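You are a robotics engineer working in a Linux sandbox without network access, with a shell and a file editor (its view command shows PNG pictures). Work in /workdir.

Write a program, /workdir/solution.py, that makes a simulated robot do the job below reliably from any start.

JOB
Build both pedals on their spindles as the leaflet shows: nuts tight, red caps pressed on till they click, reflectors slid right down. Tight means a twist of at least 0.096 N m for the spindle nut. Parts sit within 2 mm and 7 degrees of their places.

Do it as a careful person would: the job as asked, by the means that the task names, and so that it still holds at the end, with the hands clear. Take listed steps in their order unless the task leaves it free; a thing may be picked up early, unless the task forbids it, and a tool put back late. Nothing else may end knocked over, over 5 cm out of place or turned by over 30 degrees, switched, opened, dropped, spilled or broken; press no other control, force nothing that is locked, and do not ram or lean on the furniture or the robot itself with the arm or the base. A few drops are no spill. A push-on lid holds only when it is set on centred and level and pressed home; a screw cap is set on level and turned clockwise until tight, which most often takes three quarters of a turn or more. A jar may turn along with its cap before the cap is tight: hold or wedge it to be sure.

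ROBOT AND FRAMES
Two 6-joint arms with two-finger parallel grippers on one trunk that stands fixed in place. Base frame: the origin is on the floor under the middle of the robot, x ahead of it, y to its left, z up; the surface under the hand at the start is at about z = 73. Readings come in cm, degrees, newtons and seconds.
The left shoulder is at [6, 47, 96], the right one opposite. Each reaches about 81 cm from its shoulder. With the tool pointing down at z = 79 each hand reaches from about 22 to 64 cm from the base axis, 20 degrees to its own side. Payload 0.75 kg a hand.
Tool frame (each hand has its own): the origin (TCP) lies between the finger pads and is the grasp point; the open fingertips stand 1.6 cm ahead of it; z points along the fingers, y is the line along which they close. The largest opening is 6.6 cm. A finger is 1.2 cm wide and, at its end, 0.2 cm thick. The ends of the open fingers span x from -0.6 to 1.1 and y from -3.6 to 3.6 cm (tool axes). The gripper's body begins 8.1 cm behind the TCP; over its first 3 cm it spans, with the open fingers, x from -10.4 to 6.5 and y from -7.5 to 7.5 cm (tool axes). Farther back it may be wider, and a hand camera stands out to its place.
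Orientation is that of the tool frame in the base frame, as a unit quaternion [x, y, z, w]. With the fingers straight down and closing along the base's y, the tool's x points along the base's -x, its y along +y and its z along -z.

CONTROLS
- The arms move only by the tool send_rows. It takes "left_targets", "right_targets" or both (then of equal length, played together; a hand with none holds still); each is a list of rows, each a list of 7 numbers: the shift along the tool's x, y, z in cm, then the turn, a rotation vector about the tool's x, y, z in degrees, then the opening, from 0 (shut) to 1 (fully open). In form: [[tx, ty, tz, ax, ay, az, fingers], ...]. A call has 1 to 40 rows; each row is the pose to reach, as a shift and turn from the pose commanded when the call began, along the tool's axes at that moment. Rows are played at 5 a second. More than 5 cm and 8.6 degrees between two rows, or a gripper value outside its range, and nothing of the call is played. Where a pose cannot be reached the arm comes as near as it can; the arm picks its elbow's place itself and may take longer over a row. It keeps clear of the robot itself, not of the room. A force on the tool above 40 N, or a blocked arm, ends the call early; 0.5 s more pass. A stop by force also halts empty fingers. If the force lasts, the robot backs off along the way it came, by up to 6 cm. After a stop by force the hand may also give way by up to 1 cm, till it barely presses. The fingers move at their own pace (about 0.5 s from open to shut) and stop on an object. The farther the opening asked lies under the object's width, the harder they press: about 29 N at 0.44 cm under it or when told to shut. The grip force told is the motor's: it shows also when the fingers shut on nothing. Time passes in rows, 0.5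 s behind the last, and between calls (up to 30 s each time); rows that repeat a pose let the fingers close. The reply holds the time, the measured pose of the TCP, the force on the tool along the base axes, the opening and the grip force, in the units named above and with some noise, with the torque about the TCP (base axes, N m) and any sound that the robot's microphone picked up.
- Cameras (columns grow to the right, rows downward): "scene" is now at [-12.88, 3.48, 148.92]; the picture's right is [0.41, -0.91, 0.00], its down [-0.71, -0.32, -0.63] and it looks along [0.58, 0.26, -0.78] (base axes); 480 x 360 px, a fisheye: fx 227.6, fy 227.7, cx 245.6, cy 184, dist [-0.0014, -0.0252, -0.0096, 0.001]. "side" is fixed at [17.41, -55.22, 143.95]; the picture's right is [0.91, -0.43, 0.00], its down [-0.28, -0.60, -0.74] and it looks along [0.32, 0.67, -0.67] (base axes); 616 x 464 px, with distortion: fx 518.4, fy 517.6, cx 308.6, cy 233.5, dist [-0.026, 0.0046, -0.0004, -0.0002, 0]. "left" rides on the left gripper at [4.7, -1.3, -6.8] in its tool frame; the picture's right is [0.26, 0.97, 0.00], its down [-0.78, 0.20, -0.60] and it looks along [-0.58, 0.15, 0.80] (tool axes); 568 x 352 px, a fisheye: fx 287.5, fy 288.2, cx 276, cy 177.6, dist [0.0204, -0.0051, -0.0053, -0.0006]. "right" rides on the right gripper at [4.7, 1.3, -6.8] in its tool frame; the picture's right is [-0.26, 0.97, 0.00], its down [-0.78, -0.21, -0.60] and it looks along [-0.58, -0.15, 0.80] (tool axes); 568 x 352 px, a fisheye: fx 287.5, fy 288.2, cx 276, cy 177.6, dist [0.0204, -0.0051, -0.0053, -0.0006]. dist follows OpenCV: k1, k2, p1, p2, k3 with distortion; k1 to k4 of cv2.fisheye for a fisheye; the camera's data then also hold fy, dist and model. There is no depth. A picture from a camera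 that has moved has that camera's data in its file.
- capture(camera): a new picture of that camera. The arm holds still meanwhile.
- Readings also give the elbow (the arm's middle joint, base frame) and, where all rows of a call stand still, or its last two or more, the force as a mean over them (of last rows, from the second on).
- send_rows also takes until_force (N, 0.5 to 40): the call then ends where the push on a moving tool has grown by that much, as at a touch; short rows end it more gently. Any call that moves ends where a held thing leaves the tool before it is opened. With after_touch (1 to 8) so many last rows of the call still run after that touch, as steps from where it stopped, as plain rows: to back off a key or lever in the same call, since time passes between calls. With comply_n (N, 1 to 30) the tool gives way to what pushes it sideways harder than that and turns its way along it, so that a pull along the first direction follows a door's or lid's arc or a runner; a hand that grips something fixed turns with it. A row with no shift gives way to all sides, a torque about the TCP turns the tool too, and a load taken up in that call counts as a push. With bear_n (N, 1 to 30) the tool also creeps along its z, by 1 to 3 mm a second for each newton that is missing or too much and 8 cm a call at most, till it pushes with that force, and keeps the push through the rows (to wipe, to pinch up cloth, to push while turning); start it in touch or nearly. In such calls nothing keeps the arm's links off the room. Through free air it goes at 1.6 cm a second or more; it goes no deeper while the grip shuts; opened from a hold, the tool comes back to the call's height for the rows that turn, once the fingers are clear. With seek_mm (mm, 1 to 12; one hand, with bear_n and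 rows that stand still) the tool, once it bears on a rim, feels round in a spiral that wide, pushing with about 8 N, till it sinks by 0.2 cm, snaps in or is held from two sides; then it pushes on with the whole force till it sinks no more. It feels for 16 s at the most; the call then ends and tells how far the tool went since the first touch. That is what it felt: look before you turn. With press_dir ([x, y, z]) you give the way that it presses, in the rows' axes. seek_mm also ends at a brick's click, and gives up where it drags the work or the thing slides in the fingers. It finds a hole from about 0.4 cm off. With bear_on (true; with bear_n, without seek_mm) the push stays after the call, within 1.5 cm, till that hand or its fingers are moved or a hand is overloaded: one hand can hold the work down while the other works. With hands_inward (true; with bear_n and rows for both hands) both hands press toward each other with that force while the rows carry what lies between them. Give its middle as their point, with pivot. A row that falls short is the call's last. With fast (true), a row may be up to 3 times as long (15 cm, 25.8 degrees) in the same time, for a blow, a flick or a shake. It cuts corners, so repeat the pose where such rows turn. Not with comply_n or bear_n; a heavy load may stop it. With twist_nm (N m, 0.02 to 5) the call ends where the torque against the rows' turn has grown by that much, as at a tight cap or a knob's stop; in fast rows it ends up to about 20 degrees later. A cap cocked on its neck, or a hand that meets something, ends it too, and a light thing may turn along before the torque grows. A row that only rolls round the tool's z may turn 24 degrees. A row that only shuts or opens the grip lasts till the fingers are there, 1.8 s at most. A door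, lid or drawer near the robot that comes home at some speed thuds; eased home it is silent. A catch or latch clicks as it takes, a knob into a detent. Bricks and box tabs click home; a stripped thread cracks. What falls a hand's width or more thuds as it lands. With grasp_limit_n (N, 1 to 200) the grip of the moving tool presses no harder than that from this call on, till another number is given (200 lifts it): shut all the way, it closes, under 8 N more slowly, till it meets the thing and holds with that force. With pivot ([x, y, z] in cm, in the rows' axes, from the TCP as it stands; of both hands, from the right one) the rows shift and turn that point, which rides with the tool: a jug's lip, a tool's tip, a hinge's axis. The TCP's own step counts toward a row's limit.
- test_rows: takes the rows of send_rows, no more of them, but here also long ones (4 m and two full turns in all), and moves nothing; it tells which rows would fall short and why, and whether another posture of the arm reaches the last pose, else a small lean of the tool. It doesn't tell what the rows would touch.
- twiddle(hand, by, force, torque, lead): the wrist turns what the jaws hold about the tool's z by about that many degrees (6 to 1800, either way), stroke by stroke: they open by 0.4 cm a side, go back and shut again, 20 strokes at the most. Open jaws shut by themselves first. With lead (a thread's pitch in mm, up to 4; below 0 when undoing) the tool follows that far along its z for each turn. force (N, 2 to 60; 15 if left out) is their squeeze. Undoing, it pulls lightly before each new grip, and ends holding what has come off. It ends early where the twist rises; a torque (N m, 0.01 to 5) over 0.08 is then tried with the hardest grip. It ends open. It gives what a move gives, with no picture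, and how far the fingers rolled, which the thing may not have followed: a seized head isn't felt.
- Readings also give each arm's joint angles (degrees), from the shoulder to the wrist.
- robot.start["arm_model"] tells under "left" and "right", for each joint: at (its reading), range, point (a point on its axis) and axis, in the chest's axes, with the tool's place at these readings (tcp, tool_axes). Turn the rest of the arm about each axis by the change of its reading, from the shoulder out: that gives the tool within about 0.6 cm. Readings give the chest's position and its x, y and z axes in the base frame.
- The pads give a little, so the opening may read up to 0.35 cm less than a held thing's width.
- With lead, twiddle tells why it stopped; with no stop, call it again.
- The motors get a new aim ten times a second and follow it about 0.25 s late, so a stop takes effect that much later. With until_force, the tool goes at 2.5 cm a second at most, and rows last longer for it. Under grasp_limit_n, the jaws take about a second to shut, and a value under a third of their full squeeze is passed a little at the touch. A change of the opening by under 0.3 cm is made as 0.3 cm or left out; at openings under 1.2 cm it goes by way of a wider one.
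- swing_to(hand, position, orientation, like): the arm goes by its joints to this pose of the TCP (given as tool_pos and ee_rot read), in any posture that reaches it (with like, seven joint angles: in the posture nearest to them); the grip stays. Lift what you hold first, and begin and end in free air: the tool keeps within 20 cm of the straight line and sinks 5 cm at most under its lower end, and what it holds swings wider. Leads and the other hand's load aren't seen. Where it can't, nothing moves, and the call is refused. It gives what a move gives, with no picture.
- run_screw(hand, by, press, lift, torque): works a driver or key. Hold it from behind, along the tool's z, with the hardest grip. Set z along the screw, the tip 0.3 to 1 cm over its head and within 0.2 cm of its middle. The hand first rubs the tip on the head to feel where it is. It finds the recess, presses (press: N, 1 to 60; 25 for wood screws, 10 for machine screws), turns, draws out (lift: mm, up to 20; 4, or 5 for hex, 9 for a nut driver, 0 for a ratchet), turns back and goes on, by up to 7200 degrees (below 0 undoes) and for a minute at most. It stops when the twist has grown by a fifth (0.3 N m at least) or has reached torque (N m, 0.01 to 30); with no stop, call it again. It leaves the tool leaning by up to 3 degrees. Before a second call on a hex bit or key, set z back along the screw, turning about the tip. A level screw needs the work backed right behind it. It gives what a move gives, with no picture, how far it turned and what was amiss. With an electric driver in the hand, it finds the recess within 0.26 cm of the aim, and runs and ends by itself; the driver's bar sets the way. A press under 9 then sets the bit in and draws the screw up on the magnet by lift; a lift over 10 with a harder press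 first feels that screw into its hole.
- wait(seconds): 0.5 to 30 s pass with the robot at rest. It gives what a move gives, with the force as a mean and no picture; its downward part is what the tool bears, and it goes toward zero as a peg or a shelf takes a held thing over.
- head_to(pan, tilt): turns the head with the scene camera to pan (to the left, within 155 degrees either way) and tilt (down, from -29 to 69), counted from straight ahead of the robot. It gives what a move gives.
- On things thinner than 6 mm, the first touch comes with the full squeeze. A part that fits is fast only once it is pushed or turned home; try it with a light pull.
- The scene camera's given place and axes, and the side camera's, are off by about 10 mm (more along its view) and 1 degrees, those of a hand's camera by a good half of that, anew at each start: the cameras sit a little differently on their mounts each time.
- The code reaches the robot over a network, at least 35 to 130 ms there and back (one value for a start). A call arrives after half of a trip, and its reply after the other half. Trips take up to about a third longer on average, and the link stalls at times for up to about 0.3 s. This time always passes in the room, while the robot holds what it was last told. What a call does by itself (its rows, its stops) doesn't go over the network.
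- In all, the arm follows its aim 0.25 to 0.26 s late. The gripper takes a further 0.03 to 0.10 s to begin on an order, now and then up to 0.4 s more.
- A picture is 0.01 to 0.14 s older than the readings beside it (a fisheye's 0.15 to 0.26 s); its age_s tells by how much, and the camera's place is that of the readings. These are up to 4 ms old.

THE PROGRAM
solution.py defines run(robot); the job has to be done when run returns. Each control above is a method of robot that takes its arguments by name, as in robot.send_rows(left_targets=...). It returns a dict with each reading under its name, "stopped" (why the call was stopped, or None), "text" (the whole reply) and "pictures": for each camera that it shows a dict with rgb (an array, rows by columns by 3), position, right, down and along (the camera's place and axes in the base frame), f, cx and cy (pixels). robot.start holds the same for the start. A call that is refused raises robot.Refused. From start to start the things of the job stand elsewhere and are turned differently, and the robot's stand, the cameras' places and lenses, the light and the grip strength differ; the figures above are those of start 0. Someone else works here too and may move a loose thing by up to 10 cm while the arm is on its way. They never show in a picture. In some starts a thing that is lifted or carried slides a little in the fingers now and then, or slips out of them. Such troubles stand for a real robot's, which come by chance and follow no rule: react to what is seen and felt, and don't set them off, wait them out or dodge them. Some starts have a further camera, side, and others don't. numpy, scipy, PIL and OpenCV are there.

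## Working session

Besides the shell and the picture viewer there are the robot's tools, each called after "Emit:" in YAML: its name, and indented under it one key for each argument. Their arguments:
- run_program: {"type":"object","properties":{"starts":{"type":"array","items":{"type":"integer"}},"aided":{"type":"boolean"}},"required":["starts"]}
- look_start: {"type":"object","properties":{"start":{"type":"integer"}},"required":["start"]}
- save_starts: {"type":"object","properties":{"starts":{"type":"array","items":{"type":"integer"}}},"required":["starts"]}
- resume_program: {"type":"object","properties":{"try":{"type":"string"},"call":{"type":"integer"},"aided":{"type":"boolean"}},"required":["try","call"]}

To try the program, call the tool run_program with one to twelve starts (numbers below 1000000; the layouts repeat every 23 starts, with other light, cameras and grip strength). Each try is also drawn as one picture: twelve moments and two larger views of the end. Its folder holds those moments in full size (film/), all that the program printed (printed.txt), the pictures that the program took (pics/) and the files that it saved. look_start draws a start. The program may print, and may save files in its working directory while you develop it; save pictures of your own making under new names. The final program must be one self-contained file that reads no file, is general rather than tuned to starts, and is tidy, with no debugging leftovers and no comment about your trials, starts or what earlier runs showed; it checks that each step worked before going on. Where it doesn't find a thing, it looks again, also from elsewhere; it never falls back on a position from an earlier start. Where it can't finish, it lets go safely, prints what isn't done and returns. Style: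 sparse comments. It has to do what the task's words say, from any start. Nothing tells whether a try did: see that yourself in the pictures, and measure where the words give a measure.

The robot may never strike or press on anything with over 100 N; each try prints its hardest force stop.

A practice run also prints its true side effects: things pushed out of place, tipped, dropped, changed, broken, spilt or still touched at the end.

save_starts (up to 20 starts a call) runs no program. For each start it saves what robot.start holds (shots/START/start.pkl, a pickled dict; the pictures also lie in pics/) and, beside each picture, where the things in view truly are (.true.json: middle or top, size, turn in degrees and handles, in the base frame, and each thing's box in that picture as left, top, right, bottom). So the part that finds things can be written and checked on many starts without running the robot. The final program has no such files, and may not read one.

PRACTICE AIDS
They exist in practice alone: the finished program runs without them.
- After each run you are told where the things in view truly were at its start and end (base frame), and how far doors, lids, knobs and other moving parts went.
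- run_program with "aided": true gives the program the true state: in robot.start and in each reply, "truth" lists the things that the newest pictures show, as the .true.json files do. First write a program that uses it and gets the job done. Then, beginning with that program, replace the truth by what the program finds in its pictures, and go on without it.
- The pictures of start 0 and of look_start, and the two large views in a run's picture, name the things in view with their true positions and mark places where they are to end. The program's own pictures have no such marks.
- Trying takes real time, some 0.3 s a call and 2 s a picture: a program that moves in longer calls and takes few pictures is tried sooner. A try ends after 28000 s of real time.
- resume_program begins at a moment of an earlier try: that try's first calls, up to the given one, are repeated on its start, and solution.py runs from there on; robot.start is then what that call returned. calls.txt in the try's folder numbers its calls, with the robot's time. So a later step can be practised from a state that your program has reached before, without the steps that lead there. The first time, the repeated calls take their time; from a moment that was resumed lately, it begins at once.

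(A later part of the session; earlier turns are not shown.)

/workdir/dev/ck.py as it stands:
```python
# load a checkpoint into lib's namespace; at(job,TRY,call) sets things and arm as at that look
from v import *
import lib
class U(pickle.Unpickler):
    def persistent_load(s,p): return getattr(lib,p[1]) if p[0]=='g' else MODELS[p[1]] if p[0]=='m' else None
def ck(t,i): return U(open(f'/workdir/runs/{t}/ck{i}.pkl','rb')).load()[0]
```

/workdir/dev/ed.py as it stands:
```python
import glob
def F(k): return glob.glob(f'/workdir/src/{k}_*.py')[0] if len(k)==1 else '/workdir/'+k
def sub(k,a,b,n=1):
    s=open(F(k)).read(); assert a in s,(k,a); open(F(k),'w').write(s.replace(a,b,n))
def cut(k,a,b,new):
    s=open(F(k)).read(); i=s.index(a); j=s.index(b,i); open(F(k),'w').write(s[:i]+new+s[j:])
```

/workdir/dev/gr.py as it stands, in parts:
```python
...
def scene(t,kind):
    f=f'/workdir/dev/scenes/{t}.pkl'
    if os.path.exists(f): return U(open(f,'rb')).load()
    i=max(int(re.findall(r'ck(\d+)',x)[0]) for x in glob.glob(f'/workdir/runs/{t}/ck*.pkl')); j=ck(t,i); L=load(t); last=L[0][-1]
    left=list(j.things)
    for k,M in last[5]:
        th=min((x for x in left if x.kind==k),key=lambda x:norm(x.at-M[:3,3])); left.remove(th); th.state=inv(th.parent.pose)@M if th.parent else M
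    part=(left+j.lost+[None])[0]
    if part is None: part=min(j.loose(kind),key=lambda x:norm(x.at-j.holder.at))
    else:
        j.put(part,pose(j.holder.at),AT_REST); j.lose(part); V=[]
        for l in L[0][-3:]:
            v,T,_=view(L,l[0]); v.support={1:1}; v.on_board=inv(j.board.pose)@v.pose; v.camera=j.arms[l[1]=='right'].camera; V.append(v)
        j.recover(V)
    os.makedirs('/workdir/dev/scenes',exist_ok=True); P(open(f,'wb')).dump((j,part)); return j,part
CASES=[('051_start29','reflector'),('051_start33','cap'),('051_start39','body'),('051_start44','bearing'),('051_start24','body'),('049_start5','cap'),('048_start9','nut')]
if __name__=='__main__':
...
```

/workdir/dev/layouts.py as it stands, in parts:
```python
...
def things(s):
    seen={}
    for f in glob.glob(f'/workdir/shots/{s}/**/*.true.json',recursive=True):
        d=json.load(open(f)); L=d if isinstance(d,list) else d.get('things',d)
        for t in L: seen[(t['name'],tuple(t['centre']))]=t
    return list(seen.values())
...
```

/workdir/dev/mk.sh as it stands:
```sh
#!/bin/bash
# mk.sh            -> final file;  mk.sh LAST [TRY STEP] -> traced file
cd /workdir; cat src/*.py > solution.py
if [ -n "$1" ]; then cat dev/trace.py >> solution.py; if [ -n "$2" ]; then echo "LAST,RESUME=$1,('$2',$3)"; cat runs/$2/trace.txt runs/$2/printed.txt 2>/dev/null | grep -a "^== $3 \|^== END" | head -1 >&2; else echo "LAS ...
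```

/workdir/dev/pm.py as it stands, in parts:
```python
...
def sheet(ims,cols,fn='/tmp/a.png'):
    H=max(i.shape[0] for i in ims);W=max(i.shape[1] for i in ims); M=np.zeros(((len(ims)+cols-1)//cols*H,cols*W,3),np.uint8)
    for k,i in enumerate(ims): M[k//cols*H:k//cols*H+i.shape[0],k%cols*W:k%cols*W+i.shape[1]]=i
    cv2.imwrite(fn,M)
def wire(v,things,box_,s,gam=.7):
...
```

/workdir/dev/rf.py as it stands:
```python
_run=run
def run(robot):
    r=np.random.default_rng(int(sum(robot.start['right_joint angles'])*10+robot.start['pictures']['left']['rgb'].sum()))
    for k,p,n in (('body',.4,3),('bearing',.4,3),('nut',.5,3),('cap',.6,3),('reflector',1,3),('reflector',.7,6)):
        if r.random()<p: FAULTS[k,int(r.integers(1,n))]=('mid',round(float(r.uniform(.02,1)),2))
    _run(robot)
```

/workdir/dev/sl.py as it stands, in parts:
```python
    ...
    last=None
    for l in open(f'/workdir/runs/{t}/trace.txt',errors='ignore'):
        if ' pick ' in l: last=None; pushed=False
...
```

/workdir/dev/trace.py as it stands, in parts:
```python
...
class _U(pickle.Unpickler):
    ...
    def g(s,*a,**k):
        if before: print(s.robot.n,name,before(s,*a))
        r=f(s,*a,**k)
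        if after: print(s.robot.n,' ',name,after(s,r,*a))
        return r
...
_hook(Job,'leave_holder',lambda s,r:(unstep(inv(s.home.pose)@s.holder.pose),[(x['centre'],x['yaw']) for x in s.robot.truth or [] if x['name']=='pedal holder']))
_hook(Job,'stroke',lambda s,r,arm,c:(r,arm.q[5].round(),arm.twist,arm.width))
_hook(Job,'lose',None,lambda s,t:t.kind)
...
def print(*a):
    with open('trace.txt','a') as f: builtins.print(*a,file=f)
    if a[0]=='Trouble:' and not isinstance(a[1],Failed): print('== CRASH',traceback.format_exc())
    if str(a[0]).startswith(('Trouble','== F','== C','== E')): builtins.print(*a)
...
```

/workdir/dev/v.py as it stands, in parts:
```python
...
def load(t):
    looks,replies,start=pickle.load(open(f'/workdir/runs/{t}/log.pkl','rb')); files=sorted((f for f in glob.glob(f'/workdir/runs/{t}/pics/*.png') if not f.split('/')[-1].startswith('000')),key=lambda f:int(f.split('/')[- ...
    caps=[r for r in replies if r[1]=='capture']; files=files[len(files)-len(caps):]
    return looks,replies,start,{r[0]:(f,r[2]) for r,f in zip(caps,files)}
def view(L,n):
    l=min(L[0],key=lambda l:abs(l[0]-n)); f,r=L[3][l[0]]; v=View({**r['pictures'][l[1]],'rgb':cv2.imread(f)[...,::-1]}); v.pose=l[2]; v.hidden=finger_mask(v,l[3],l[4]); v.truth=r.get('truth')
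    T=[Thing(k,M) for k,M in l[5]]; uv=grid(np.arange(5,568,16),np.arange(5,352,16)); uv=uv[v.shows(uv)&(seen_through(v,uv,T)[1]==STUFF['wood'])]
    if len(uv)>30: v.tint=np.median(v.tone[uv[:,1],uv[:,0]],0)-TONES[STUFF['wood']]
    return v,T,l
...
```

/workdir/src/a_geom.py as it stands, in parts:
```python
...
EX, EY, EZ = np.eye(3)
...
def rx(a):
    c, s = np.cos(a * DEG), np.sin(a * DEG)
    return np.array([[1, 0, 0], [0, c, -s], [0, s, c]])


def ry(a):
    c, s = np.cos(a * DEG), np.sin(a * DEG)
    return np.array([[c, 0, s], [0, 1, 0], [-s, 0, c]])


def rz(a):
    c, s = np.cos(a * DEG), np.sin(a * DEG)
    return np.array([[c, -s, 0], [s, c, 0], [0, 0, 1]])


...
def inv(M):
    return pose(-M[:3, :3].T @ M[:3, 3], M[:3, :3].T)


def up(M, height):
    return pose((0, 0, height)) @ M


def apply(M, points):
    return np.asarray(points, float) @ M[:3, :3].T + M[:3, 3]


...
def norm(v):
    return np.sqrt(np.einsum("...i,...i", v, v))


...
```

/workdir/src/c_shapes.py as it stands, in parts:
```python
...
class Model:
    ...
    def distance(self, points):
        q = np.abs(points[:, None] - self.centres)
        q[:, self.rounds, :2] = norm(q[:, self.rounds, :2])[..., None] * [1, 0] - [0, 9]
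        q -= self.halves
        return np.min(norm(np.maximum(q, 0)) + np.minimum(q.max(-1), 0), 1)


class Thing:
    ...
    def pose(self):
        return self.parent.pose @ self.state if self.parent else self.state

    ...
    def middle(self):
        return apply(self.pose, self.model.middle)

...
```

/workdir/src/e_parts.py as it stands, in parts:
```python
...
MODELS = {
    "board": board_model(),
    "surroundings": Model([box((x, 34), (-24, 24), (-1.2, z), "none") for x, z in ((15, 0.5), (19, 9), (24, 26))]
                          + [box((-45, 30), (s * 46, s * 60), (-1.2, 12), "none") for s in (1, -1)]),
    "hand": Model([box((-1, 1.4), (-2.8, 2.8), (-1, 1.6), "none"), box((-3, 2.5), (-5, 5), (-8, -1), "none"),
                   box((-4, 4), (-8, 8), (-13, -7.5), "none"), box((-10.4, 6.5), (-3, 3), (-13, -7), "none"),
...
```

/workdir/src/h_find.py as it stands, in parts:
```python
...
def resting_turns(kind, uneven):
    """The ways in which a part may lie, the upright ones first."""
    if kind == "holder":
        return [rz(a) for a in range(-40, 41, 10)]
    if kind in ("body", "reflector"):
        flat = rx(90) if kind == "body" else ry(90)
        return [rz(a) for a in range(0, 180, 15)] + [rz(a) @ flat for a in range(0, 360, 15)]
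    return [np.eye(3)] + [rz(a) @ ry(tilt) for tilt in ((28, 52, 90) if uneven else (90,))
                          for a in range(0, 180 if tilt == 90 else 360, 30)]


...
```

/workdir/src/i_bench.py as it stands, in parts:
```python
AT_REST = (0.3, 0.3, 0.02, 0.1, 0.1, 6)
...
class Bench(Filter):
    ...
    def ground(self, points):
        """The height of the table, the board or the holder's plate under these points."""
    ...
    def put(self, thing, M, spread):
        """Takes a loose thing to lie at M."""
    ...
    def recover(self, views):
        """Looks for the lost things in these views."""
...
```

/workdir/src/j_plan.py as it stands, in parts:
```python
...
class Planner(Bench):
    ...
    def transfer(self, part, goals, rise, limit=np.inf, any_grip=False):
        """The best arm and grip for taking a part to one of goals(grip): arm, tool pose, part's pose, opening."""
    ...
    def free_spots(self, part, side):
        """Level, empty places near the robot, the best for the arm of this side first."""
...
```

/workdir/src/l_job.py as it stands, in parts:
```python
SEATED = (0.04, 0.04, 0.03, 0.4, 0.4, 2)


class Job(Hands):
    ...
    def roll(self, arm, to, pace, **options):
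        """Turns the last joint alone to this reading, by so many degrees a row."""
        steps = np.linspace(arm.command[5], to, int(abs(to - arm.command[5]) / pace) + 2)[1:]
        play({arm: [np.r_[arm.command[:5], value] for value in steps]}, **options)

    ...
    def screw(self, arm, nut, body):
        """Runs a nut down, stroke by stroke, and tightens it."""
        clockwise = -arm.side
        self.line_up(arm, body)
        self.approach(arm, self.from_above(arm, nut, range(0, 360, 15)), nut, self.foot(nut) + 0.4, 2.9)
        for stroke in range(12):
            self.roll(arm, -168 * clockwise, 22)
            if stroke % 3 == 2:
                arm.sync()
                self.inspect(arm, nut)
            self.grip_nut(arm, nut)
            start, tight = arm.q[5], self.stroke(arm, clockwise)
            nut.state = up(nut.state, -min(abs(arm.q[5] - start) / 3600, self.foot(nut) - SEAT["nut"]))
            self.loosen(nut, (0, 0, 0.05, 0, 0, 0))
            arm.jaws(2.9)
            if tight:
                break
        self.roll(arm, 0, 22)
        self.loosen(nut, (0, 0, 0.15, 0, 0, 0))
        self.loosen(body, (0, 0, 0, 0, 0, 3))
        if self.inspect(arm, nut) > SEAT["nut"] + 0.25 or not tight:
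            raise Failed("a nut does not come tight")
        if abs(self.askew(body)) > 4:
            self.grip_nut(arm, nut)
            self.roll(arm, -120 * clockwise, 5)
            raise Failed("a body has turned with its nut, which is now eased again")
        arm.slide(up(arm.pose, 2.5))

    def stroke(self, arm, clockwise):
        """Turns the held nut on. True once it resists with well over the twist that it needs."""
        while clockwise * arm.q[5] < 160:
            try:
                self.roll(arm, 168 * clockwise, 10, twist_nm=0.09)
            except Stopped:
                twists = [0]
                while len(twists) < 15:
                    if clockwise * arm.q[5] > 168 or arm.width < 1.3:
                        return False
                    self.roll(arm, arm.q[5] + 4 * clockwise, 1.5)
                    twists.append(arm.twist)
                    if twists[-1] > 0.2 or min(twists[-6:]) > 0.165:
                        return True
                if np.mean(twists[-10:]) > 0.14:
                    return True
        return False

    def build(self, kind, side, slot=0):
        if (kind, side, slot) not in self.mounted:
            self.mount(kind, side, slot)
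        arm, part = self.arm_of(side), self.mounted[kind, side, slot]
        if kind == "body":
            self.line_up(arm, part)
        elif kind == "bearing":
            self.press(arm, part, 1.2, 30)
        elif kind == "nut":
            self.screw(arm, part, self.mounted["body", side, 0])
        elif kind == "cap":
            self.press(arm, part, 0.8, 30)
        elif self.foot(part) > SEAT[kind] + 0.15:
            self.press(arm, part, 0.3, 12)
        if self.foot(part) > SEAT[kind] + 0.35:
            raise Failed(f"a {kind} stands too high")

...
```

```bash
cd /workdir/dev; python - <<'E'
from ed import *
cut('l','    def stroke','    def build','''    def stroke(self, arm, clockwise):
        """Turns the held nut on, slowly where it resists. Returns the highest twist that the grip kept up."""
        best, twists = 0, []
        while clockwise * arm.q[5] < 160 and arm.width > 1.3 and max(twists, default=0) < 0.11:
            try:
                self.roll(arm, 168 * clockwise, 10, twist_nm=0.09)
            except Stopped:
                twists = [0.08] * 5
                while clockwise * arm.q[5] < 168 and max(twists[-2:]) > 0.07 and len(twists) < 19 and best < TIGHT:
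                    self.roll(arm, arm.q[5] + 4 * clockwise, 1.5)
                    twists.append(arm.twist)
                    best = max(best, arm.twist - 0.05, np.mean(twists[-6:]))
        return best

''')
sub('l','''        for stroke in range(12):
''','''        tight, slips = False, 0
        for stroke in range(13):
''')
sub('l','''            start, tight = arm.q[5], self.stroke(arm, clockwise)
''','''            start, twist = arm.q[5], self.stroke(arm, clockwise)
            tight, slips = twist >= TIGHT - 0.01 * min(slips, 2), slips + (twist > 0.11)
''')
sub('l','''SEATED = (0.04, 0.04, 0.03, 0.4, 0.4, 2)
''','''SEATED = (0.04, 0.04, 0.03, 0.4, 0.4, 2)
TIGHT = 0.15  # N m as read: the 0.096 that is asked, the wrist's friction and a margin
''')
sub('dev/trace.py',"(r,arm.q[5].round(),arm.twist,arm.width)","'%.3f q%.0f %.2f w%.2f g%.0f'%(r,arm.q[5],arm.twist,arm.width,arm.grip)")
E
cat > mc.py <<'E'
# coverage of the grasp planner for parts dropped around the holder
from gr import *
j,p=scene('051_start33','cap'); r=np.random.default_rng(int(sys.argv[1])); import collections
for kind,R in (('bearing',np.eye(3)),('nut',ry(90)),('cap',rx(180)),('cap',ry(90)),('reflector',ry(90)),('body',rx(90))):
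    p.kind,p.model=kind,MODELS[kind]; bad=[]; n=0; t0=time.time()
    while n<14:
        c=np.array([r.uniform(34,64),r.uniform(-24,24),0]); Q=rz(r.uniform(0,360))@R; M=pose(c-Q@p.model.middle,Q); g=j.ground(apply(M,p.model.points))
        if np.ptp(g): continue
        M[2,3]=g[0]-np.min(p.model.points@Q[2]); pts=apply(M,p.model.points)+.05*EZ
        if min(t.model.distance(apply(inv(t.pose),pts)).min() for t in j.things if t is not p)<0: continue
        j.put(p,M,AT_REST); n+=1; spots=j.free_spots(p,np.sign(c[1]))
        if not j.transfer(p,functools.partial(j.resting,p,spots[:30:5],True),2.5,any_grip=True): bad.append(c[:2].round().tolist())
    print(kind,len(bad),bad,round(time.time()-t0),flush=True)
print(j.holder.at)
E
(OMP_NUM_THREADS=1 python mc.py 1 > /tmp/1.txt &  OMP_NUM_THREADS=1 python mc.py 2 > /tmp/2.txt; wait); cat /tmp/1.txt /tmp/2.txt
```

```text
bearing 0 [] 15
nut 1 [[39.0, -6.0]] 12
cap 0 [] 28
cap 2 [[45.0, 0.0], [64.0, -11.0]] 13
reflector 2 [[63.0, 14.0], [54.0, 5.0]] 6
body 3 [[63.0, 12.0], [60.0, -4.0], [61.0, 1.0]] 10
[44.935 -0.282 74.2  ]
bearing 3 [[54.0, 3.0], [47.0, 8.0], [44.0, 1.0]] 18
nut 4 [[53.0, 0.0], [57.0, 4.0], [55.0, 3.0], [63.0, -3.0]] 10
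cap 0 [] 32
cap 3 [[63.0, 10.0], [63.0, -11.0], [54.0, -0.0]] 12
reflector 2 [[59.0, -2.0], [59.0, -7.0]] 6
body 3 [[55.0, -2.0], [55.0, -2.0], [64.0, 3.0]] 11
[44.935 -0.282 74.2  ]
```

```bash
cd /workdir; dev/mk.sh 17; cat dev/rf.py >> solution.py; python -c "import solution"
```

```text
(no output)
```

Emit:
run_program:
  starts: [29,33,39,44,24,25]
  aided: true

```text
start 29: the program ran to its end; ended at 1638 s after 1090 calls; force stops 0; side effects: none; picture: runs/052_start29/film.png
truly, at the start (base frame, cm): pedal body middle [62.3, 20.7, 77.7], turned -113.0 degrees; pedal bearing middle [55.5, 16.0, 75.3], turned -90.0 degrees; amber reflector middle [54.5, 24.0, 77.0], turned -90.0 degrees; amber reflector middle [54.5, 29.5, 77.0], turned -90.0 degrees; pedal body middle [65.2, -16.2, 77.7], turned -25.0 degrees; pedal bearing middle [55.5, -17.0, 75.3], turned -90.0 degrees; amber reflector middle [54.5, -25.0, 77.0], turned -90.0 degrees; amber reflector middle [54.5, -30.5, 77.0], turned -90.0 degrees; spindle nut middle [43.0, 8.6, 74.6], turned 155.0 degrees; dust cap middle [43.4, 22.0, 75.3], turned 163.0 degrees; spindle nut middle [39.7, -17.1, 73.4], turned -40.0 degrees; dust cap middle [46.5, -25.0, 75.3], turned -90.0 degrees; blue nipple driver middle [36.2, 49.0, 79.6], turned -90.0 degrees; pedal parts board middle [56.5, -0.5, 74.7], turned -90.0 degrees; pedal holder middle [58.5, -0.5, 79.6], turned -90.0 degrees; rim plug middle [25.3, 47.6, 75.2], turned -90.0 degrees
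truly, at the end (base frame, cm): pedal body middle [44.8, 6.5, 80.3], turned -86.0 degrees; pedal bearing middle [44.8, 6.5, 83.7], turned -69.0 degrees; amber reflector middle [53.5, 24.1, 77.0], turned -90.0 degrees; amber reflector middle [53.5, 29.6, 77.0], turned -90.0 degrees; pedal body middle [45.3, -5.9, 80.3], turned -88.0 degrees; pedal bearing middle [45.3, -5.9, 83.7], turned -166.0 degrees; amber reflector middle [53.5, -24.9, 77.0], turned -90.0 degrees; amber reflector middle [53.5, -30.4, 77.0], turned -90.0 degrees; spindle nut middle [44.8, 6.5, 84.4], turned -152.0 degrees; dust cap middle [44.8, 6.5, 84.3], turned 6.0 degrees; spindle nut middle [45.3, -5.9, 84.4], turned 41.0 degrees; dust cap middle [51.7, -3.2, 75.5], turned -85.0 degrees; pedal parts board middle [55.5, -0.4, 74.7], turned -90.0 degrees; pedal holder middle [45.0, 0.3, 79.6], turned -88.0 degrees; blue nipple driver middle [36.2, 49.0, 79.6], turned -90.0 degrees; pedal leaflet middle [83.9, 0.7, 86.3], turned -89.0 degrees
== FAULT ('nut', 1) ('mid', 0.56) 100
Trouble: forced drop
== FAULT ('body', 1) ('mid', 0.49) 188
Trouble: forced drop
== FAULT ('bearing', 2) ('mid', 0.66) 497
Trouble: forced drop
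== FAULT ('cap', 2) ('mid', 0.83) 981
Trouble: forced drop
Trouble: a cap lies where no hand can take it
Trouble: a cap lies where no hand can take it
Trouble: a cap lies where no hand can take it
Trouble: a cap lies where no hand can take it
Trouble: a cap lies where no hand can take it
Trouble: a cap lies where no hand can take it
== FAILED the right cap

start 33: the program ran to its end; ended at 2263 s after 1566 calls; force stops 1, the hardest at 40 N; side effects: none; picture: runs/052_start33/film.png
truly, at the start (base frame, cm): pedal body middle [62.3, 16.3, 77.7], turned -142.0 degrees; pedal bearing middle [55.5, 11.0, 75.3], turned -90.0 degrees; amber reflector middle [54.5, 19.0, 77.0], turned -90.0 degrees; amber reflector middle [54.5, 24.5, 77.0], turned -90.0 degrees; pedal body middle [68.3, -27.9, 77.7], turned -69.0 degrees; pedal bearing middle [55.5, -22.0, 75.3], turned -90.0 degrees; amber reflector middle [54.5, -30.0, 77.0], turned -90.0 degrees; amber reflector middle [54.5, -35.5, 77.0], turned -90.0 degrees; spindle nut middle [47.3, 3.6, 74.6], turned -27.0 degrees; dust cap middle [50.4, 19.8, 75.3], turned -35.0 degrees; spindle nut middle [41.3, -20.8, 74.6], turned 24.0 degrees; dust cap middle [46.5, -30.0, 75.3], turned -90.0 degrees; blue nipple driver middle [36.2, 44.0, 79.6], turned -90.0 degrees; rim plug middle [25.3, 42.6, 75.2], turned -90.0 degrees; rim plug middle [21.7, 42.6, 75.2], turned -90.0 degrees; driver holder middle [36.0, 44.0, 75.3], turned -90.0 degrees
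truly, at the end (base frame, cm): pedal body middle [45.3, 5.3, 80.3], turned 89.0 degrees; pedal bearing middle [45.3, 5.3, 83.7], turned -36.0 degrees; amber reflector middle [45.2, 1.5, 80.3], turned -91.0 degrees; amber reflector middle [53.9, 9.3, 74.9], turned -96.0 degrees; pedal body middle [44.7, -7.0, 80.3], turned 87.0 degrees; pedal bearing middle [44.6, -7.1, 83.7], turned -65.0 degrees; amber reflector middle [53.6, -29.6, 77.0], turned -90.0 degrees; amber reflector middle [53.6, -35.1, 77.0], turned -90.0 degrees; spindle nut middle [45.3, 5.3, 84.4], turned 88.0 degrees; dust cap middle [45.3, 5.3, 84.3], turned 119.0 degrees; spindle nut middle [44.6, -7.1, 84.4], turned -110.0 degrees; dust cap middle [44.7, -7.0, 84.3], turned 137.0 degrees; pedal holder middle [45.0, -0.9, 79.6], turned -93.0 degrees; pedal parts board middle [55.5, -5.1, 74.7], turned -90.0 degrees; pedal leaflet middle [84.0, -0.1, 86.3], turned -90.0 degrees; blue nipple driver middle [36.2, 44.0, 79.6], turned -90.0 degrees
== FAULT ('nut', 1) ('mid', 0.56) 86
Trouble: forced drop
== FAULT ('bearing', 1) ('mid', 0.05) 462
Trouble: forced drop
== FAULT ('cap', 1) ('mid', 0.24) 1003
Trouble: forced drop
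== FAULT ('reflector', 1) ('mid', 0.61) 1248
Trouble: forced drop
Trouble: a reflector lies where no hand can take it
Trouble: the grip on a reflector is not right
Trouble: the grip on a reflector is not right
Trouble: a reflector lies where no hand can take it
Trouble: a reflector lies where no hand can take it
Trouble: the grip on a reflector is not right
Trouble: a reflector lies where no hand can take it
== FAILED the left outer reflector

start 39: the program ran to its end; ended at 2086 s after 1434 calls; force stops 0; side effects: none; picture: runs/052_start39/film.png
truly, at the start (base frame, cm): pedal body middle [69.4, 16.6, 77.7], turned -72.0 degrees; pedal bearing middle [55.5, 21.0, 75.3], turned -90.0 degrees; amber reflector middle [54.5, 29.0, 77.0], turned -90.0 degrees; amber reflector middle [54.5, 34.5, 77.0], turned -90.0 degrees; pedal body middle [65.5, -12.4, 77.7], turned -2.0 degrees; pedal bearing middle [55.5, -12.0, 75.3], turned -90.0 degrees; amber reflector middle [54.5, -20.0, 77.0], turned -90.0 degrees; amber reflector middle [54.5, -25.5, 77.0], turned -90.0 degrees; spindle nut middle [35.4, 20.4, 73.4], turned 58.0 degrees; dust cap middle [41.9, 23.7, 75.3], turned 140.0 degrees; spindle nut middle [34.9, -6.2, 73.4], turned -101.0 degrees; dust cap middle [46.5, -20.0, 75.3], turned -90.0 degrees; blue nipple driver middle [36.2, 54.0, 79.6], turned -90.0 degrees; driver holder middle [36.0, 54.0, 75.3], turned -90.0 degrees; rim plug middle [25.3, 52.6, 75.2], turned -90.0 degrees; rim plug middle [21.7, 52.6, 75.2], turned -90.0 degrees
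truly, at the end (base frame, cm): pedal body middle [58.6, 10.5, 80.3], turned -90.0 degrees; pedal bearing middle [58.6, 10.5, 83.7], turned -147.0 degrees; amber reflector middle [58.6, 14.3, 80.3], turned -90.0 degrees; amber reflector middle [58.6, 6.5, 80.3], turned -90.0 degrees; pedal body middle [58.7, -1.9, 80.3], turned 89.0 degrees; pedal bearing middle [58.7, -2.0, 83.7], turned -87.0 degrees; amber reflector middle [58.6, -5.8, 80.3], turned 89.0 degrees; amber reflector middle [58.7, 2.0, 80.3], turned -91.0 degrees; spindle nut middle [58.6, 10.5, 84.4], turned -144.0 degrees; dust cap middle [58.6, 10.5, 84.3], turned -166.0 degrees; spindle nut middle [58.7, -1.9, 84.4], turned -143.0 degrees; dust cap middle [58.7, -1.9, 84.3], turned 170.0 degrees; blue nipple driver middle [36.2, 54.0, 79.6], turned -90.0 degrees; rim plug middle [25.3, 52.6, 75.2], turned -90.0 degrees; rim plug middle [21.7, 52.6, 75.2], turned -90.0 degrees; driver holder middle [36.0, 54.0, 75.3], turned -90.0 degrees
== FAULT ('nut', 1) ('mid', 0.97) 97
Trouble: forced drop
== FAULT ('cap', 1) ('mid', 0.36) 798
Trouble: forced drop
== FAULT ('reflector', 2) ('mid', 0.52) 1057
Trouble: forced drop
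== FAULT ('reflector', 5) ('mid', 0.92) 1217
Trouble: forced drop
== END call 1434 cpu 63

start 44: the program ran to its end; ended at 1714 s after 1169 calls; force stops 0; side effects: none; picture: runs/052_start44/film.png
truly, at the start (base frame, cm): pedal body middle [65.5, 10.5, 77.7], turned -147.0 degrees; pedal bearing middle [55.5, 11.0, 75.3], turned -90.0 degrees; amber reflector middle [54.5, 19.0, 77.0], turned -90.0 degrees; amber reflector middle [54.5, 24.5, 77.0], turned -90.0 degrees; pedal body middle [62.3, -27.4, 77.7], turned -67.0 degrees; pedal bearing middle [55.5, -22.0, 75.3], turned -90.0 degrees; amber reflector middle [54.5, -30.0, 77.0], turned -90.0 degrees; amber reflector middle [54.5, -35.5, 77.0], turned -90.0 degrees; spindle nut middle [48.5, 4.9, 74.6], turned 19.0 degrees; dust cap middle [42.2, 9.1, 75.3], turned -104.0 degrees; spindle nut middle [48.6, -21.8, 74.6], turned -69.0 degrees; dust cap middle [44.7, -29.4, 75.3], turned -30.0 degrees; pedal parts board middle [56.5, -5.5, 74.7], turned -90.0 degrees; pedal holder middle [58.5, -5.5, 79.6], turned -90.0 degrees; blue nipple driver middle [36.2, 44.0, 79.6], turned -90.0 degrees; rim plug middle [25.3, 42.6, 75.2], turned -90.0 degrees
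truly, at the end (base frame, cm): pedal body middle [44.6, 6.1, 80.3], turned -91.0 degrees; pedal bearing middle [44.6, 6.1, 83.7], turned -102.0 degrees; amber reflector middle [48.4, 5.3, 75.9], turned -12.0 degrees; amber reflector middle [52.5, 7.9, 74.9], turned -91.0 degrees; pedal body middle [44.5, -6.3, 80.3], turned -90.0 degrees; pedal bearing middle [44.5, -6.3, 83.7], turned -71.0 degrees; amber reflector middle [53.5, -29.5, 77.0], turned -90.0 degrees; amber reflector middle [53.5, -35.0, 77.0], turned -90.0 degrees; spindle nut middle [44.6, 6.1, 84.4], turned 5.0 degrees; dust cap middle [44.6, 6.1, 84.3], turned -116.0 degrees; spindle nut middle [44.5, -6.3, 84.4], turned 84.0 degrees; dust cap middle [44.5, -6.3, 84.3], turned 148.0 degrees; pedal holder middle [44.6, -0.1, 79.6], turned -91.0 degrees; pedal parts board middle [55.4, -5.0, 74.7], turned -90.0 degrees; blue nipple driver middle [36.2, 44.0, 79.6], turned -90.0 degrees; driver holder middle [36.0, 44.0, 75.3], turned -90.0 degrees
== FAULT ('cap', 1) ('mid', 0.62) 99
Trouble: forced drop
== FAULT ('nut', 1) ('mid', 0.28) 139
Trouble: forced drop
== FAULT ('reflector', 1) ('mid', 0.73) 1037
Trouble: forced drop
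Trouble: a reflector lies where no hand can take it
== FAULT ('reflector', 2) ('mid', 0.82) 1088
Trouble: forced drop
Trouble: a reflector lies where no hand can take it
Trouble: a reflector lies where no hand can take it
Trouble: a reflector lies where no hand can take it
Trouble: a reflector lies where no hand can take it
== FAILED the left inner reflector

start 24: the program ran to its end; ended at 2342 s after 1618 calls; force stops 0; side effects: none; picture: runs/052_start24/film.png
truly, at the start (base frame, cm): pedal body middle [67.1, 13.0, 77.7], turned 76.0 degrees; pedal bearing middle [55.5, 11.0, 75.3], turned -90.0 degrees; amber reflector middle [54.5, 19.0, 77.0], turned -90.0 degrees; amber reflector middle [54.5, 24.5, 77.0], turned -90.0 degrees; pedal body middle [69.0, -25.4, 77.7], turned -108.0 degrees; pedal bearing middle [55.5, -22.0, 75.3], turned -90.0 degrees; amber reflector middle [54.5, -30.0, 77.0], turned -90.0 degrees; amber reflector middle [54.5, -35.5, 77.0], turned -90.0 degrees; spindle nut middle [42.8, 1.6, 74.6], turned 107.0 degrees; dust cap middle [39.1, 14.4, 74.1], turned -82.0 degrees; spindle nut middle [47.0, -22.0, 74.6], turned -90.0 degrees; dust cap middle [43.2, -26.7, 75.3], turned -118.0 degrees; blue nipple driver middle [36.2, 44.0, 79.6], turned -90.0 degrees; pedal parts board middle [56.5, -5.5, 74.7], turned -90.0 degrees; pedal holder middle [58.5, -5.5, 79.6], turned -90.0 degrees; rim plug middle [25.3, 42.6, 75.2], turned -90.0 degrees
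truly, at the end (base frame, cm): pedal body middle [44.6, 5.6, 80.3], turned 85.0 degrees; pedal bearing middle [44.6, 5.7, 83.7], turned -103.0 degrees; amber reflector middle [44.3, 1.7, 80.3], turned -95.0 degrees; amber reflector middle [49.0, 16.5, 74.9], turned -78.0 degrees; pedal body middle [44.4, -6.7, 80.3], turned -91.0 degrees; pedal bearing middle [44.4, -6.8, 83.7], turned -50.0 degrees; amber reflector middle [53.7, -29.6, 77.0], turned -90.0 degrees; amber reflector middle [53.7, -35.1, 77.0], turned -90.0 degrees; spindle nut middle [44.6, 5.6, 84.4], turned 115.0 degrees; dust cap middle [44.6, 5.6, 84.3], turned 175.0 degrees; spindle nut middle [44.5, -6.8, 84.4], turned -57.0 degrees; dust cap middle [44.4, -6.7, 84.3], turned 91.0 degrees; pedal holder middle [44.5, -0.6, 79.6], turned -91.0 degrees; pedal parts board middle [55.6, -5.1, 74.7], turned -90.0 degrees; blue nipple driver middle [36.2, 44.0, 79.6], turned -90.0 degrees; driver holder middle [36.0, 44.0, 75.3], turned -90.0 degrees
Trouble: a nut does not lie as it seemed to
== FAULT ('body', 1) ('mid', 0.65) 202
Trouble: forced drop
== FAULT ('bearing', 2) ('mid', 0.63) 567
Trouble: forced drop
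== FAULT ('cap', 1) ('mid', 0.49) 942
Trouble: forced drop
== FAULT ('reflector', 1) ('mid', 0.32) 1190
Trouble: forced drop
Trouble: a reflector does not lie as it seemed to
Trouble: the grip on a reflector is not right
Trouble: the grip on a reflector is not right
Trouble: a reflector has been moved
Trouble: the grip on a reflector is not right
Trouble: the grip on a reflector is not right
Trouble: the fingers do not get down to a reflector
== FAILED the left outer reflector

start 25: the program ran to its end; ended at 2227 s after 1498 calls; force stops 0; side effects: none; picture: runs/052_start25/film.png
truly, at the start (base frame, cm): pedal body middle [66.1, 23.5, 77.7], turned -23.0 degrees; pedal bearing middle [55.5, 21.0, 75.3], turned -90.0 degrees; amber reflector middle [54.5, 29.0, 77.0], turned -90.0 degrees; amber reflector middle [54.5, 34.5, 77.0], turned -90.0 degrees; pedal body middle [67.6, -16.1, 77.7], turned -52.0 degrees; pedal bearing middle [55.5, -12.0, 75.3], turned -90.0 degrees; amber reflector middle [54.5, -20.0, 77.0], turned -90.0 degrees; amber reflector middle [54.5, -25.5, 77.0], turned -90.0 degrees; spindle nut middle [41.1, 26.9, 74.6], turned 125.0 degrees; dust cap middle [46.5, 29.0, 75.3], turned -90.0 degrees; spindle nut middle [47.0, -12.0, 74.6], turned -90.0 degrees; dust cap middle [39.4, -17.0, 74.6], turned -49.0 degrees; blue nipple driver middle [36.2, 54.0, 79.6], turned -90.0 degrees; driver holder middle [36.0, 54.0, 75.3], turned -90.0 degrees; rim plug middle [25.3, 52.6, 75.2], turned -90.0 degrees; rim plug middle [21.7, 52.6, 75.2], turned -90.0 degrees
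truly, at the end (base frame, cm): pedal body middle [58.4, 10.6, 80.3], turned -90.0 degrees; pedal bearing middle [58.4, 10.6, 83.7], turned 115.0 degrees; amber reflector middle [58.4, 6.7, 80.3], turned -90.0 degrees; amber reflector middle [58.3, 14.5, 80.3], turned 90.0 degrees; pedal body middle [58.4, -1.8, 80.3], turned 88.0 degrees; pedal bearing middle [58.4, -1.8, 83.7], turned -80.0 degrees; amber reflector middle [58.2, -5.7, 80.3], turned -92.0 degrees; amber reflector middle [58.5, 2.1, 80.3], turned -91.0 degrees; spindle nut middle [58.4, 10.6, 84.4], turned -50.0 degrees; dust cap middle [58.4, 10.6, 84.3], turned 81.0 degrees; spindle nut middle [58.4, -1.8, 84.4], turned -82.0 degrees; dust cap middle [58.4, -1.8, 84.3], turned 154.0 degrees; blue nipple driver middle [36.2, 54.0, 79.6], turned -90.0 degrees; driver holder middle [36.0, 54.0, 75.3], turned -90.0 degrees; plug rack middle [23.5, 58.0, 74.1], turned -90.0 degrees
== FAULT ('bearing', 1) ('mid', 0.02) 376
Trouble: forced drop
== FAULT ('cap', 2) ('mid', 0.63) 890
Trouble: forced drop
== FAULT ('reflector', 1) ('mid', 0.73) 1070
Trouble: forced drop
== END call 1498 cpu 61
```

```bash
cd /workdir/dev; python - <<'E'
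from ed import *
sub('h','''        flat = rx(90) if kind == "body" else ry(90)
        return [rz(a) for a in range(0, 180, 15)] + [rz(a) @ flat for a in range(0, 360, 15)]
''','''        lying = [rx(90), rx(-90)] if kind == "body" else [ry(90), rx(90)]
        return [rz(a) @ R for R in [np.eye(3)] + lying for a in range(0, 180, 15)]
''')
E
cd ../runs; for s in 39 25; do grep -a -A200 "FAULT ('refl" 052_start$s/trace.txt | grep -a "pick\|FAULT\|Trouble\|^==\|sink" | cut -c1-150 | head -24; done; cd ../dev; cat > t3.py <<'E'
from gr import *
ims=[]
for t in ('052_start33','052_start24','052_start44'):
    i=max(int(re.findall(r'ck(\d+)',x)[0]) for x in glob.glob(f'/workdir/runs/{t}/ck*.pkl')); L=load(t)
    calls=[int(l.split()[0]) for l in open(f'/workdir/runs/{t}/trace.txt',errors='ignore') if ' recover ' in l][-5:]
    for n in calls:
        j=ck(t,i); k=[l[0] for l in L[0]].index(n); last=L[0][k]; left=list(j.things)+list(j.lost); j.things=[]
        for kind,M in last[5]:
            th=min((x for x in left if x.kind==kind),key=lambda x:norm(x.at-M[:3,3])); left.remove(th); th.state=inv(th.parent.pose)@M if th.parent else M; j.things.append(th)
        j.lost=left; V=[]
        for p in left: p.parent=j.board; p.state=inv(j.board.pose)@pose((50,10,74))
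        for l in L[0][k-2:k+1]:
            v,T,_=view(L,l[0]); v.support={1:1}; v.on_board=inv(j.board.pose)@v.pose; v.camera=j.arms[l[1]=='right'].camera; V.append(v)
        ps=list(left); j.recover(V); print(t,n,[(p in j.lost,p.middle.round(1),p.pose[2,:3].round(2)) for p in ps],[(x['centre'],x['tilt']) for x in v.truth if 'refl' in x['name'] and x['centre'][2]<76.5])
    ims.append(wire(V[-1],j.things,(0,0,568,352),1)); ims.append(wire(V[-2],j.things,(0,0,568,352),1))
    for p in ps:
        if p in j.things:
            spots=j.free_spots(p,1); pl=j.transfer(p,functools.partial(j.resting,p,spots[:30:5],True),2.5,any_grip=True); print('  plan',bool(pl))
sheet(ims,2)
E
OMP_NUM_THREADS=1 python t3.py
```

```text
== FAULT ('reflector', 2) ('mid', 0.52) 1057
Trouble: forced drop
1071 pick ('ref[ 5.59 18.52 -0.01] t[0. 0.] y88', 'left', 'tilt 5 az -179 flip 1 open 2.4')
1116   sink -0.14 off[0 0] at[-0.01  0.02] F[-5.4  5.7  1.8]
== 13 the right inner reflector call 1120 cpu 44
1120 pick ('ref[  7.38 -26.42   0.  ] t[ 0. -0.] y89', 'right', 'tilt 20 az -179 flip 1 open 2.4')
1189   sink -0.05 off[0 0] at[-0.   -0.02] F[-5.9 -7.1  1.4]
== 14 the right outer reflector call 1193 cpu 46
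1193 pick ('ref[  7.55 -20.9    0.01] t[-0. -0.] y88', 'right', 'tilt 10 az -179 flip 1 open 2.4')
== FAULT ('reflector', 5) ('mid', 0.92) 1217
Trouble: forced drop
1250 pick ('ref[ -0.01 -11.87   0.25] t90 y-95', 'right', 'tilt 50 az -174 flip 1 open 2.2')
1283   sink -0.05 off[0 0] at[0.01 0.02] F[-8.3 -3.9  9. ]
1287 pick ('ref[ -9.04 -21.44  -1.19] t[0. 0.] y178', 'right', 'tilt 10 az -89 flip 1 open 2.4')
1333   sink 3.00 off[0 0] at[ 0.03 -0.02] F[ -7.4 -10.    3.9]
1343   sink 3.04 off[0 0] at[0.07 0.07] F[-6.6 -6.7  2.3]
1352   sink 3.06 off[0.08 0.  ] at[0.14 0.03] F[-1.9 -3.1  7.3]
1366   sink -0.13 off[-0.08  0.  ] at[-0.16  0.02] F[-3.7 -2.3  2.4]
== 15 pushing back call 1370 cpu 57
== 16 withdraw call 1430 cpu 63
== END call 1434 cpu 63
== FAULT ('reflector', 1) ('mid', 0.73) 1070
Trouble: forced drop
1077 pick ('ref[ 8.4  28.66  0.01] t[ 0. -0.] y91', 'left', 'tilt 20 az -180 flip 1 open 2.4')
1124   sink -0.10 off[0 0] at[-0.05 -0.04] F[-2.4  2.1  1.7]
== 12 the left outer reflector call 1128 cpu 47
1151 pick ('ref[12.07  9.57 -0.17] t90 y123', 'left', 'tilt 10 az -27 flip 0 open 3.1')
1184   sink 0.25 off[0 0] at[ 0.1  -0.05] F[-4.9  4.2  8.3]
1199 pick ('ref[-4.02 21.01 -0.83] t90 y115', 'left', 'tilt 45 az 0 flip 0 open 3.1')
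1235   sink -0.06 off[0 0] at[-0.17  0.04] F[-2.6  1.   8.5]
1239 pick ('ref[-8.22 21.01 -1.16] t[ 0. -0.] y-158', 'left', 'tilt 5 az -250 flip 1 open 2.4')
1294   sink -0.14 off[0 0] at[-0.   -0.01] F[-1.7  1.5  1.6]
== 13 the right inner reflector call 1298 cpu 54
1298 pick ('ref[  9.59 -25.81  -0.05] t[-0.  0.] y91', 'right', 'tilt 15 az -180 flip 1 open 2.4')
1356   sink -0.22 off[0 0] at[-0.06 -0.05] F[-6.2 -7.8  0.7]
== 14 the right outer reflector call 1360 cpu 56
1360 pick ('ref[  9.46 -20.28  -0.05] t[-0. -0.] y91', 'right', 'tilt 10 az -0 flip 0 open 2.4')
1434   sink -0.01 off[0 0] at[0.02 0.08] F[1.2 1.7 3.3]
== 15 pushing back call 1438 cpu 58
== 16 withdraw call 1494 cpu 61
== END call 1498 cpu 61
052_start33 1497 [(False, array([54.3,  9.4, 75.1]), array([ 0. , -1. ,  0.1]))] [([53.9, 9.6, 74.9], 90)]
052_start33 1504 [(False, array([54.1,  8.5, 74. ]), array([-1.,  0.,  0.]))] [([53.9, 9.6, 74.9], 90)]
052_start33 1520 [(False, array([54.2,  9.5, 75.1]), array([ 0.01, -1.  ,  0.09]))] [([53.9, 9.6, 74.9], 90)]
052_start33 1550 [(False, array([54.3,  9.5, 74.9]), array([-0.01,  1.  ,  0.03]))] [([53.9, 9.3, 74.9], 90)]
052_start33 1564 [(False, array([54.3,  9.1, 75.1]), array([ 0.03, -1.  ,  0.09]))] [([53.9, 9.3, 74.9], 90)]
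  plan True
052_start24 1527 [(False, array([49.1, 17.1, 74.9]), array([-0., -1.,  0.]))] [([48.9, 16.7, 74.9], 90)]
052_start24 1534 [(False, array([49.1, 17.1, 74.9]), array([-0.,  1.,  0.]))] [([48.9, 16.7, 74.9], 90)]
052_start24 1570 [(False, array([49.2, 17. , 74.9]), array([0., 1., 0.]))] [([48.9, 16.5, 74.9], 90)]
052_start24 1582 [(False, array([49.2, 16.9, 74.9]), array([-0., -1.,  0.]))] [([48.9, 16.5, 74.9], 90)]
052_start24 1590 [(False, array([49.2, 16.9, 74.9]), array([-0.,  1.,  0.]))] [([48.9, 16.5, 74.9], 90)]
  plan True
052_start44 1131 [(False, array([48.4,  4.9, 75.4]), array([-1., -0.,  0.]))] [([48.4, 5.3, 75.9], 90), ([52.5, 7.9, 74.9], 90)]
052_start44 1142 [(False, array([48.4,  4.9, 75.4]), array([-1., -0.,  0.]))] [([48.4, 5.3, 75.9], 90), ([52.5, 7.9, 74.9], 90)]
052_start44 1149 [(False, array([52.4,  7.8, 74.9]), array([0., 1., 0.]))] [([48.4, 5.3, 75.9], 90), ([52.5, 7.9, 74.9], 90)]
052_start44 1156 [(False, array([48.1,  4.7, 75.4]), array([-1., -0.,  0.]))] [([48.4, 5.3, 75.9], 90), ([52.5, 7.9, 74.9], 90)]
052_start44 1167 [(False, array([48.4,  4.9, 75.4]), array([-1., -0.,  0.]))] [([48.4, 5.3, 75.9], 90), ([52.5, 7.9, 74.9], 90)]
  plan False
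```

View /tmp/a.png

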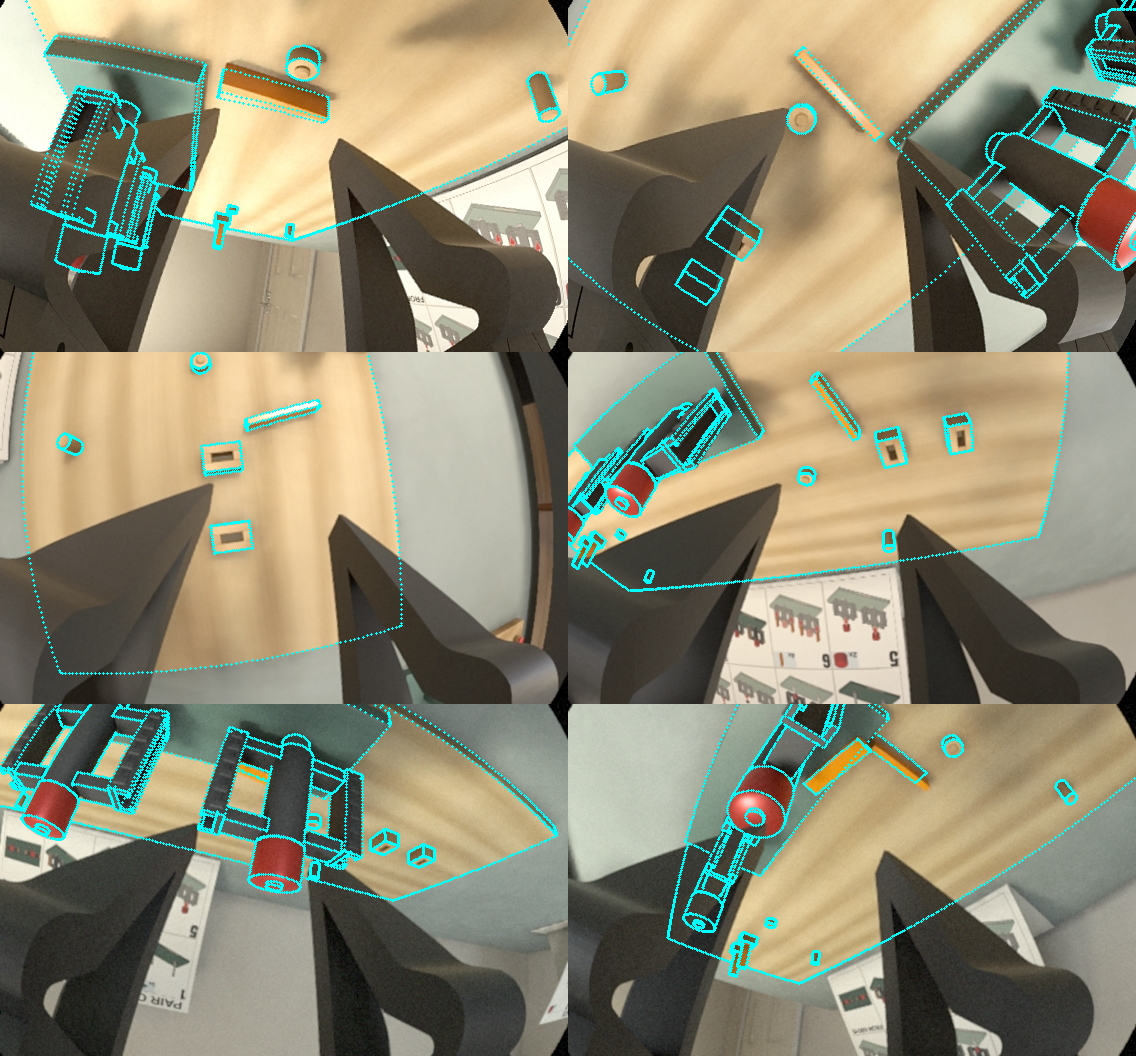

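```bash
cd /workdir/dev; sed -n '/def put/,/def lose/p' ../src/i_bench.py; sed -n '/^class Model/,/^class Thing/p' ../src/c_shapes.py | head -70; sed -n '/^def overlap/,$p' ../src/h_find.py
```

```text
    def put(self, thing, M, spread):
        """Takes a loose thing to lie at M."""
        if thing.kind in TWO_ENDED and M[2, 2] < 0:
            M = M @ thing.model.end_for_end
        points = apply(M, thing.model.points)
        M = up(M, max(self.ground(points).min() - points[:, 2].min(), 0) * (thing is not self.holder))
        self.place(thing, self.board, inv(self.board.pose) @ M, spread)
        if thing in self.lost:
            self.lost.remove(thing)
            self.things.append(thing)

    def lose(self, thing):
class Model:
    def __init__(self, shapes):
        self.shapes = shapes
        self.outlines = [s.outline() if s.traced else np.zeros((0, 7)) for s in shapes]
        self.centres = np.array([s.centre for s in shapes])
        self.halves = np.array([s.half for s in shapes])
        self.rounds = np.array([s.round for s in shapes])
        self.low, self.high = (self.centres - self.halves).min(0), (self.centres + self.halves).max(0)
        self.middle, self.radius = (self.low + self.high) / 2, norm(self.high - self.low) / 2
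        self.end_for_end = pose(2 * self.middle, rx(180))
        points = np.vstack([s.centre + s.half * s.outline()[:, :3] for s in shapes])
        self.points = points[np.unique(np.round(points / 0.6), axis=0, return_index=True)[1]]

    def edge_points(self, eye):
        rows = [np.vstack([o, s.flanks(eye)]) if s.traced else o for s, o in zip(self.shapes, self.outlines)]
        owner = np.repeat(np.arange(len(rows)), [len(r) for r in rows])
        rows = np.vstack(rows)
        return self.centres[owner] + rows[:, :3] * self.halves[owner], rows[:, 3:6], rows[:, 6]

    def distance(self, points):
        q = np.abs(points[:, None] - self.centres)
        q[:, self.rounds, :2] = norm(q[:, self.rounds, :2])[..., None] * [1, 0] - [0, 9]
        q -= self.halves
        return np.min(norm(np.maximum(q, 0)) + np.minimum(q.max(-1), 0), 1)


class Thing:
def overlap(windows, thing):
    counts = np.array([window.compare(thing) for window in windows])
    shares = counts[:, :2] / np.maximum(counts[:, 1:2], 40)
    return shares[:, 0].sum() / max(shares[:, 1].sum(), 0.3), shares[:, 1] @ counts[:, 2:] / max(shares[:, 1].sum(), 0.3)


def refine(thing, views, others, spread):
    """Fits a thing's edges in several views. Returns the share of them that agree."""
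    guess, x = thing.state, np.zeros(6)
    A = carried(pose(R=guess[:3, :3]))
    for span in (7, 5, 3, 3):
        matches = [m for m in (Match(view, thing, others + [thing]) for view in views) if len(m.points)]
        if not matches:
            return 0
        for m in matches:
            m.search(span)
        x, _ = solve(np.vstack([m.slopes for m in matches]), np.concatenate([m.misses for m in matches]), 0.3,
                     A @ np.diag(np.square(spread)) @ A.T, x, span)
        thing.state = guess @ step(x)
    return np.average([m.support() for m in matches], weights=[len(m.points) for m in matches])


def hollow(cap, views, end):
    """How much darker the cap's inner wall looks than its rim, if that end (0 or 1) is the open one."""
    a = np.arange(0, 360, 10) * DEG
    ring, outward = np.c_[np.cos(a), np.sin(a), 0 * a], 2 * end - 1
    darker = []
    for view in views:
        sight = unit(apply(inv(cap.pose), view.pose[:3, 3]) - cap.model.middle)
        if 0.3 < outward * sight[2] < 0.985:
            far = ring[ring @ unit(sight * [1, 1, 0]) < -0.5]
            points = [radius * far + (0, 0, 2.1 * end - outward * depth) for radius, depth in ((1.22, 0), (1.1, 0.5))]
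            uv = view.project(apply(cap.pose, points))
            if view.shows(uv).all():
                rim, wall = np.log(cv2.remap(view.rgb[..., 0], uv.astype(np.float32), None, cv2.INTER_LINEAR) + 5)
                darker.append(np.median(rim - wall))
    return np.median(darker) if darker else None
```

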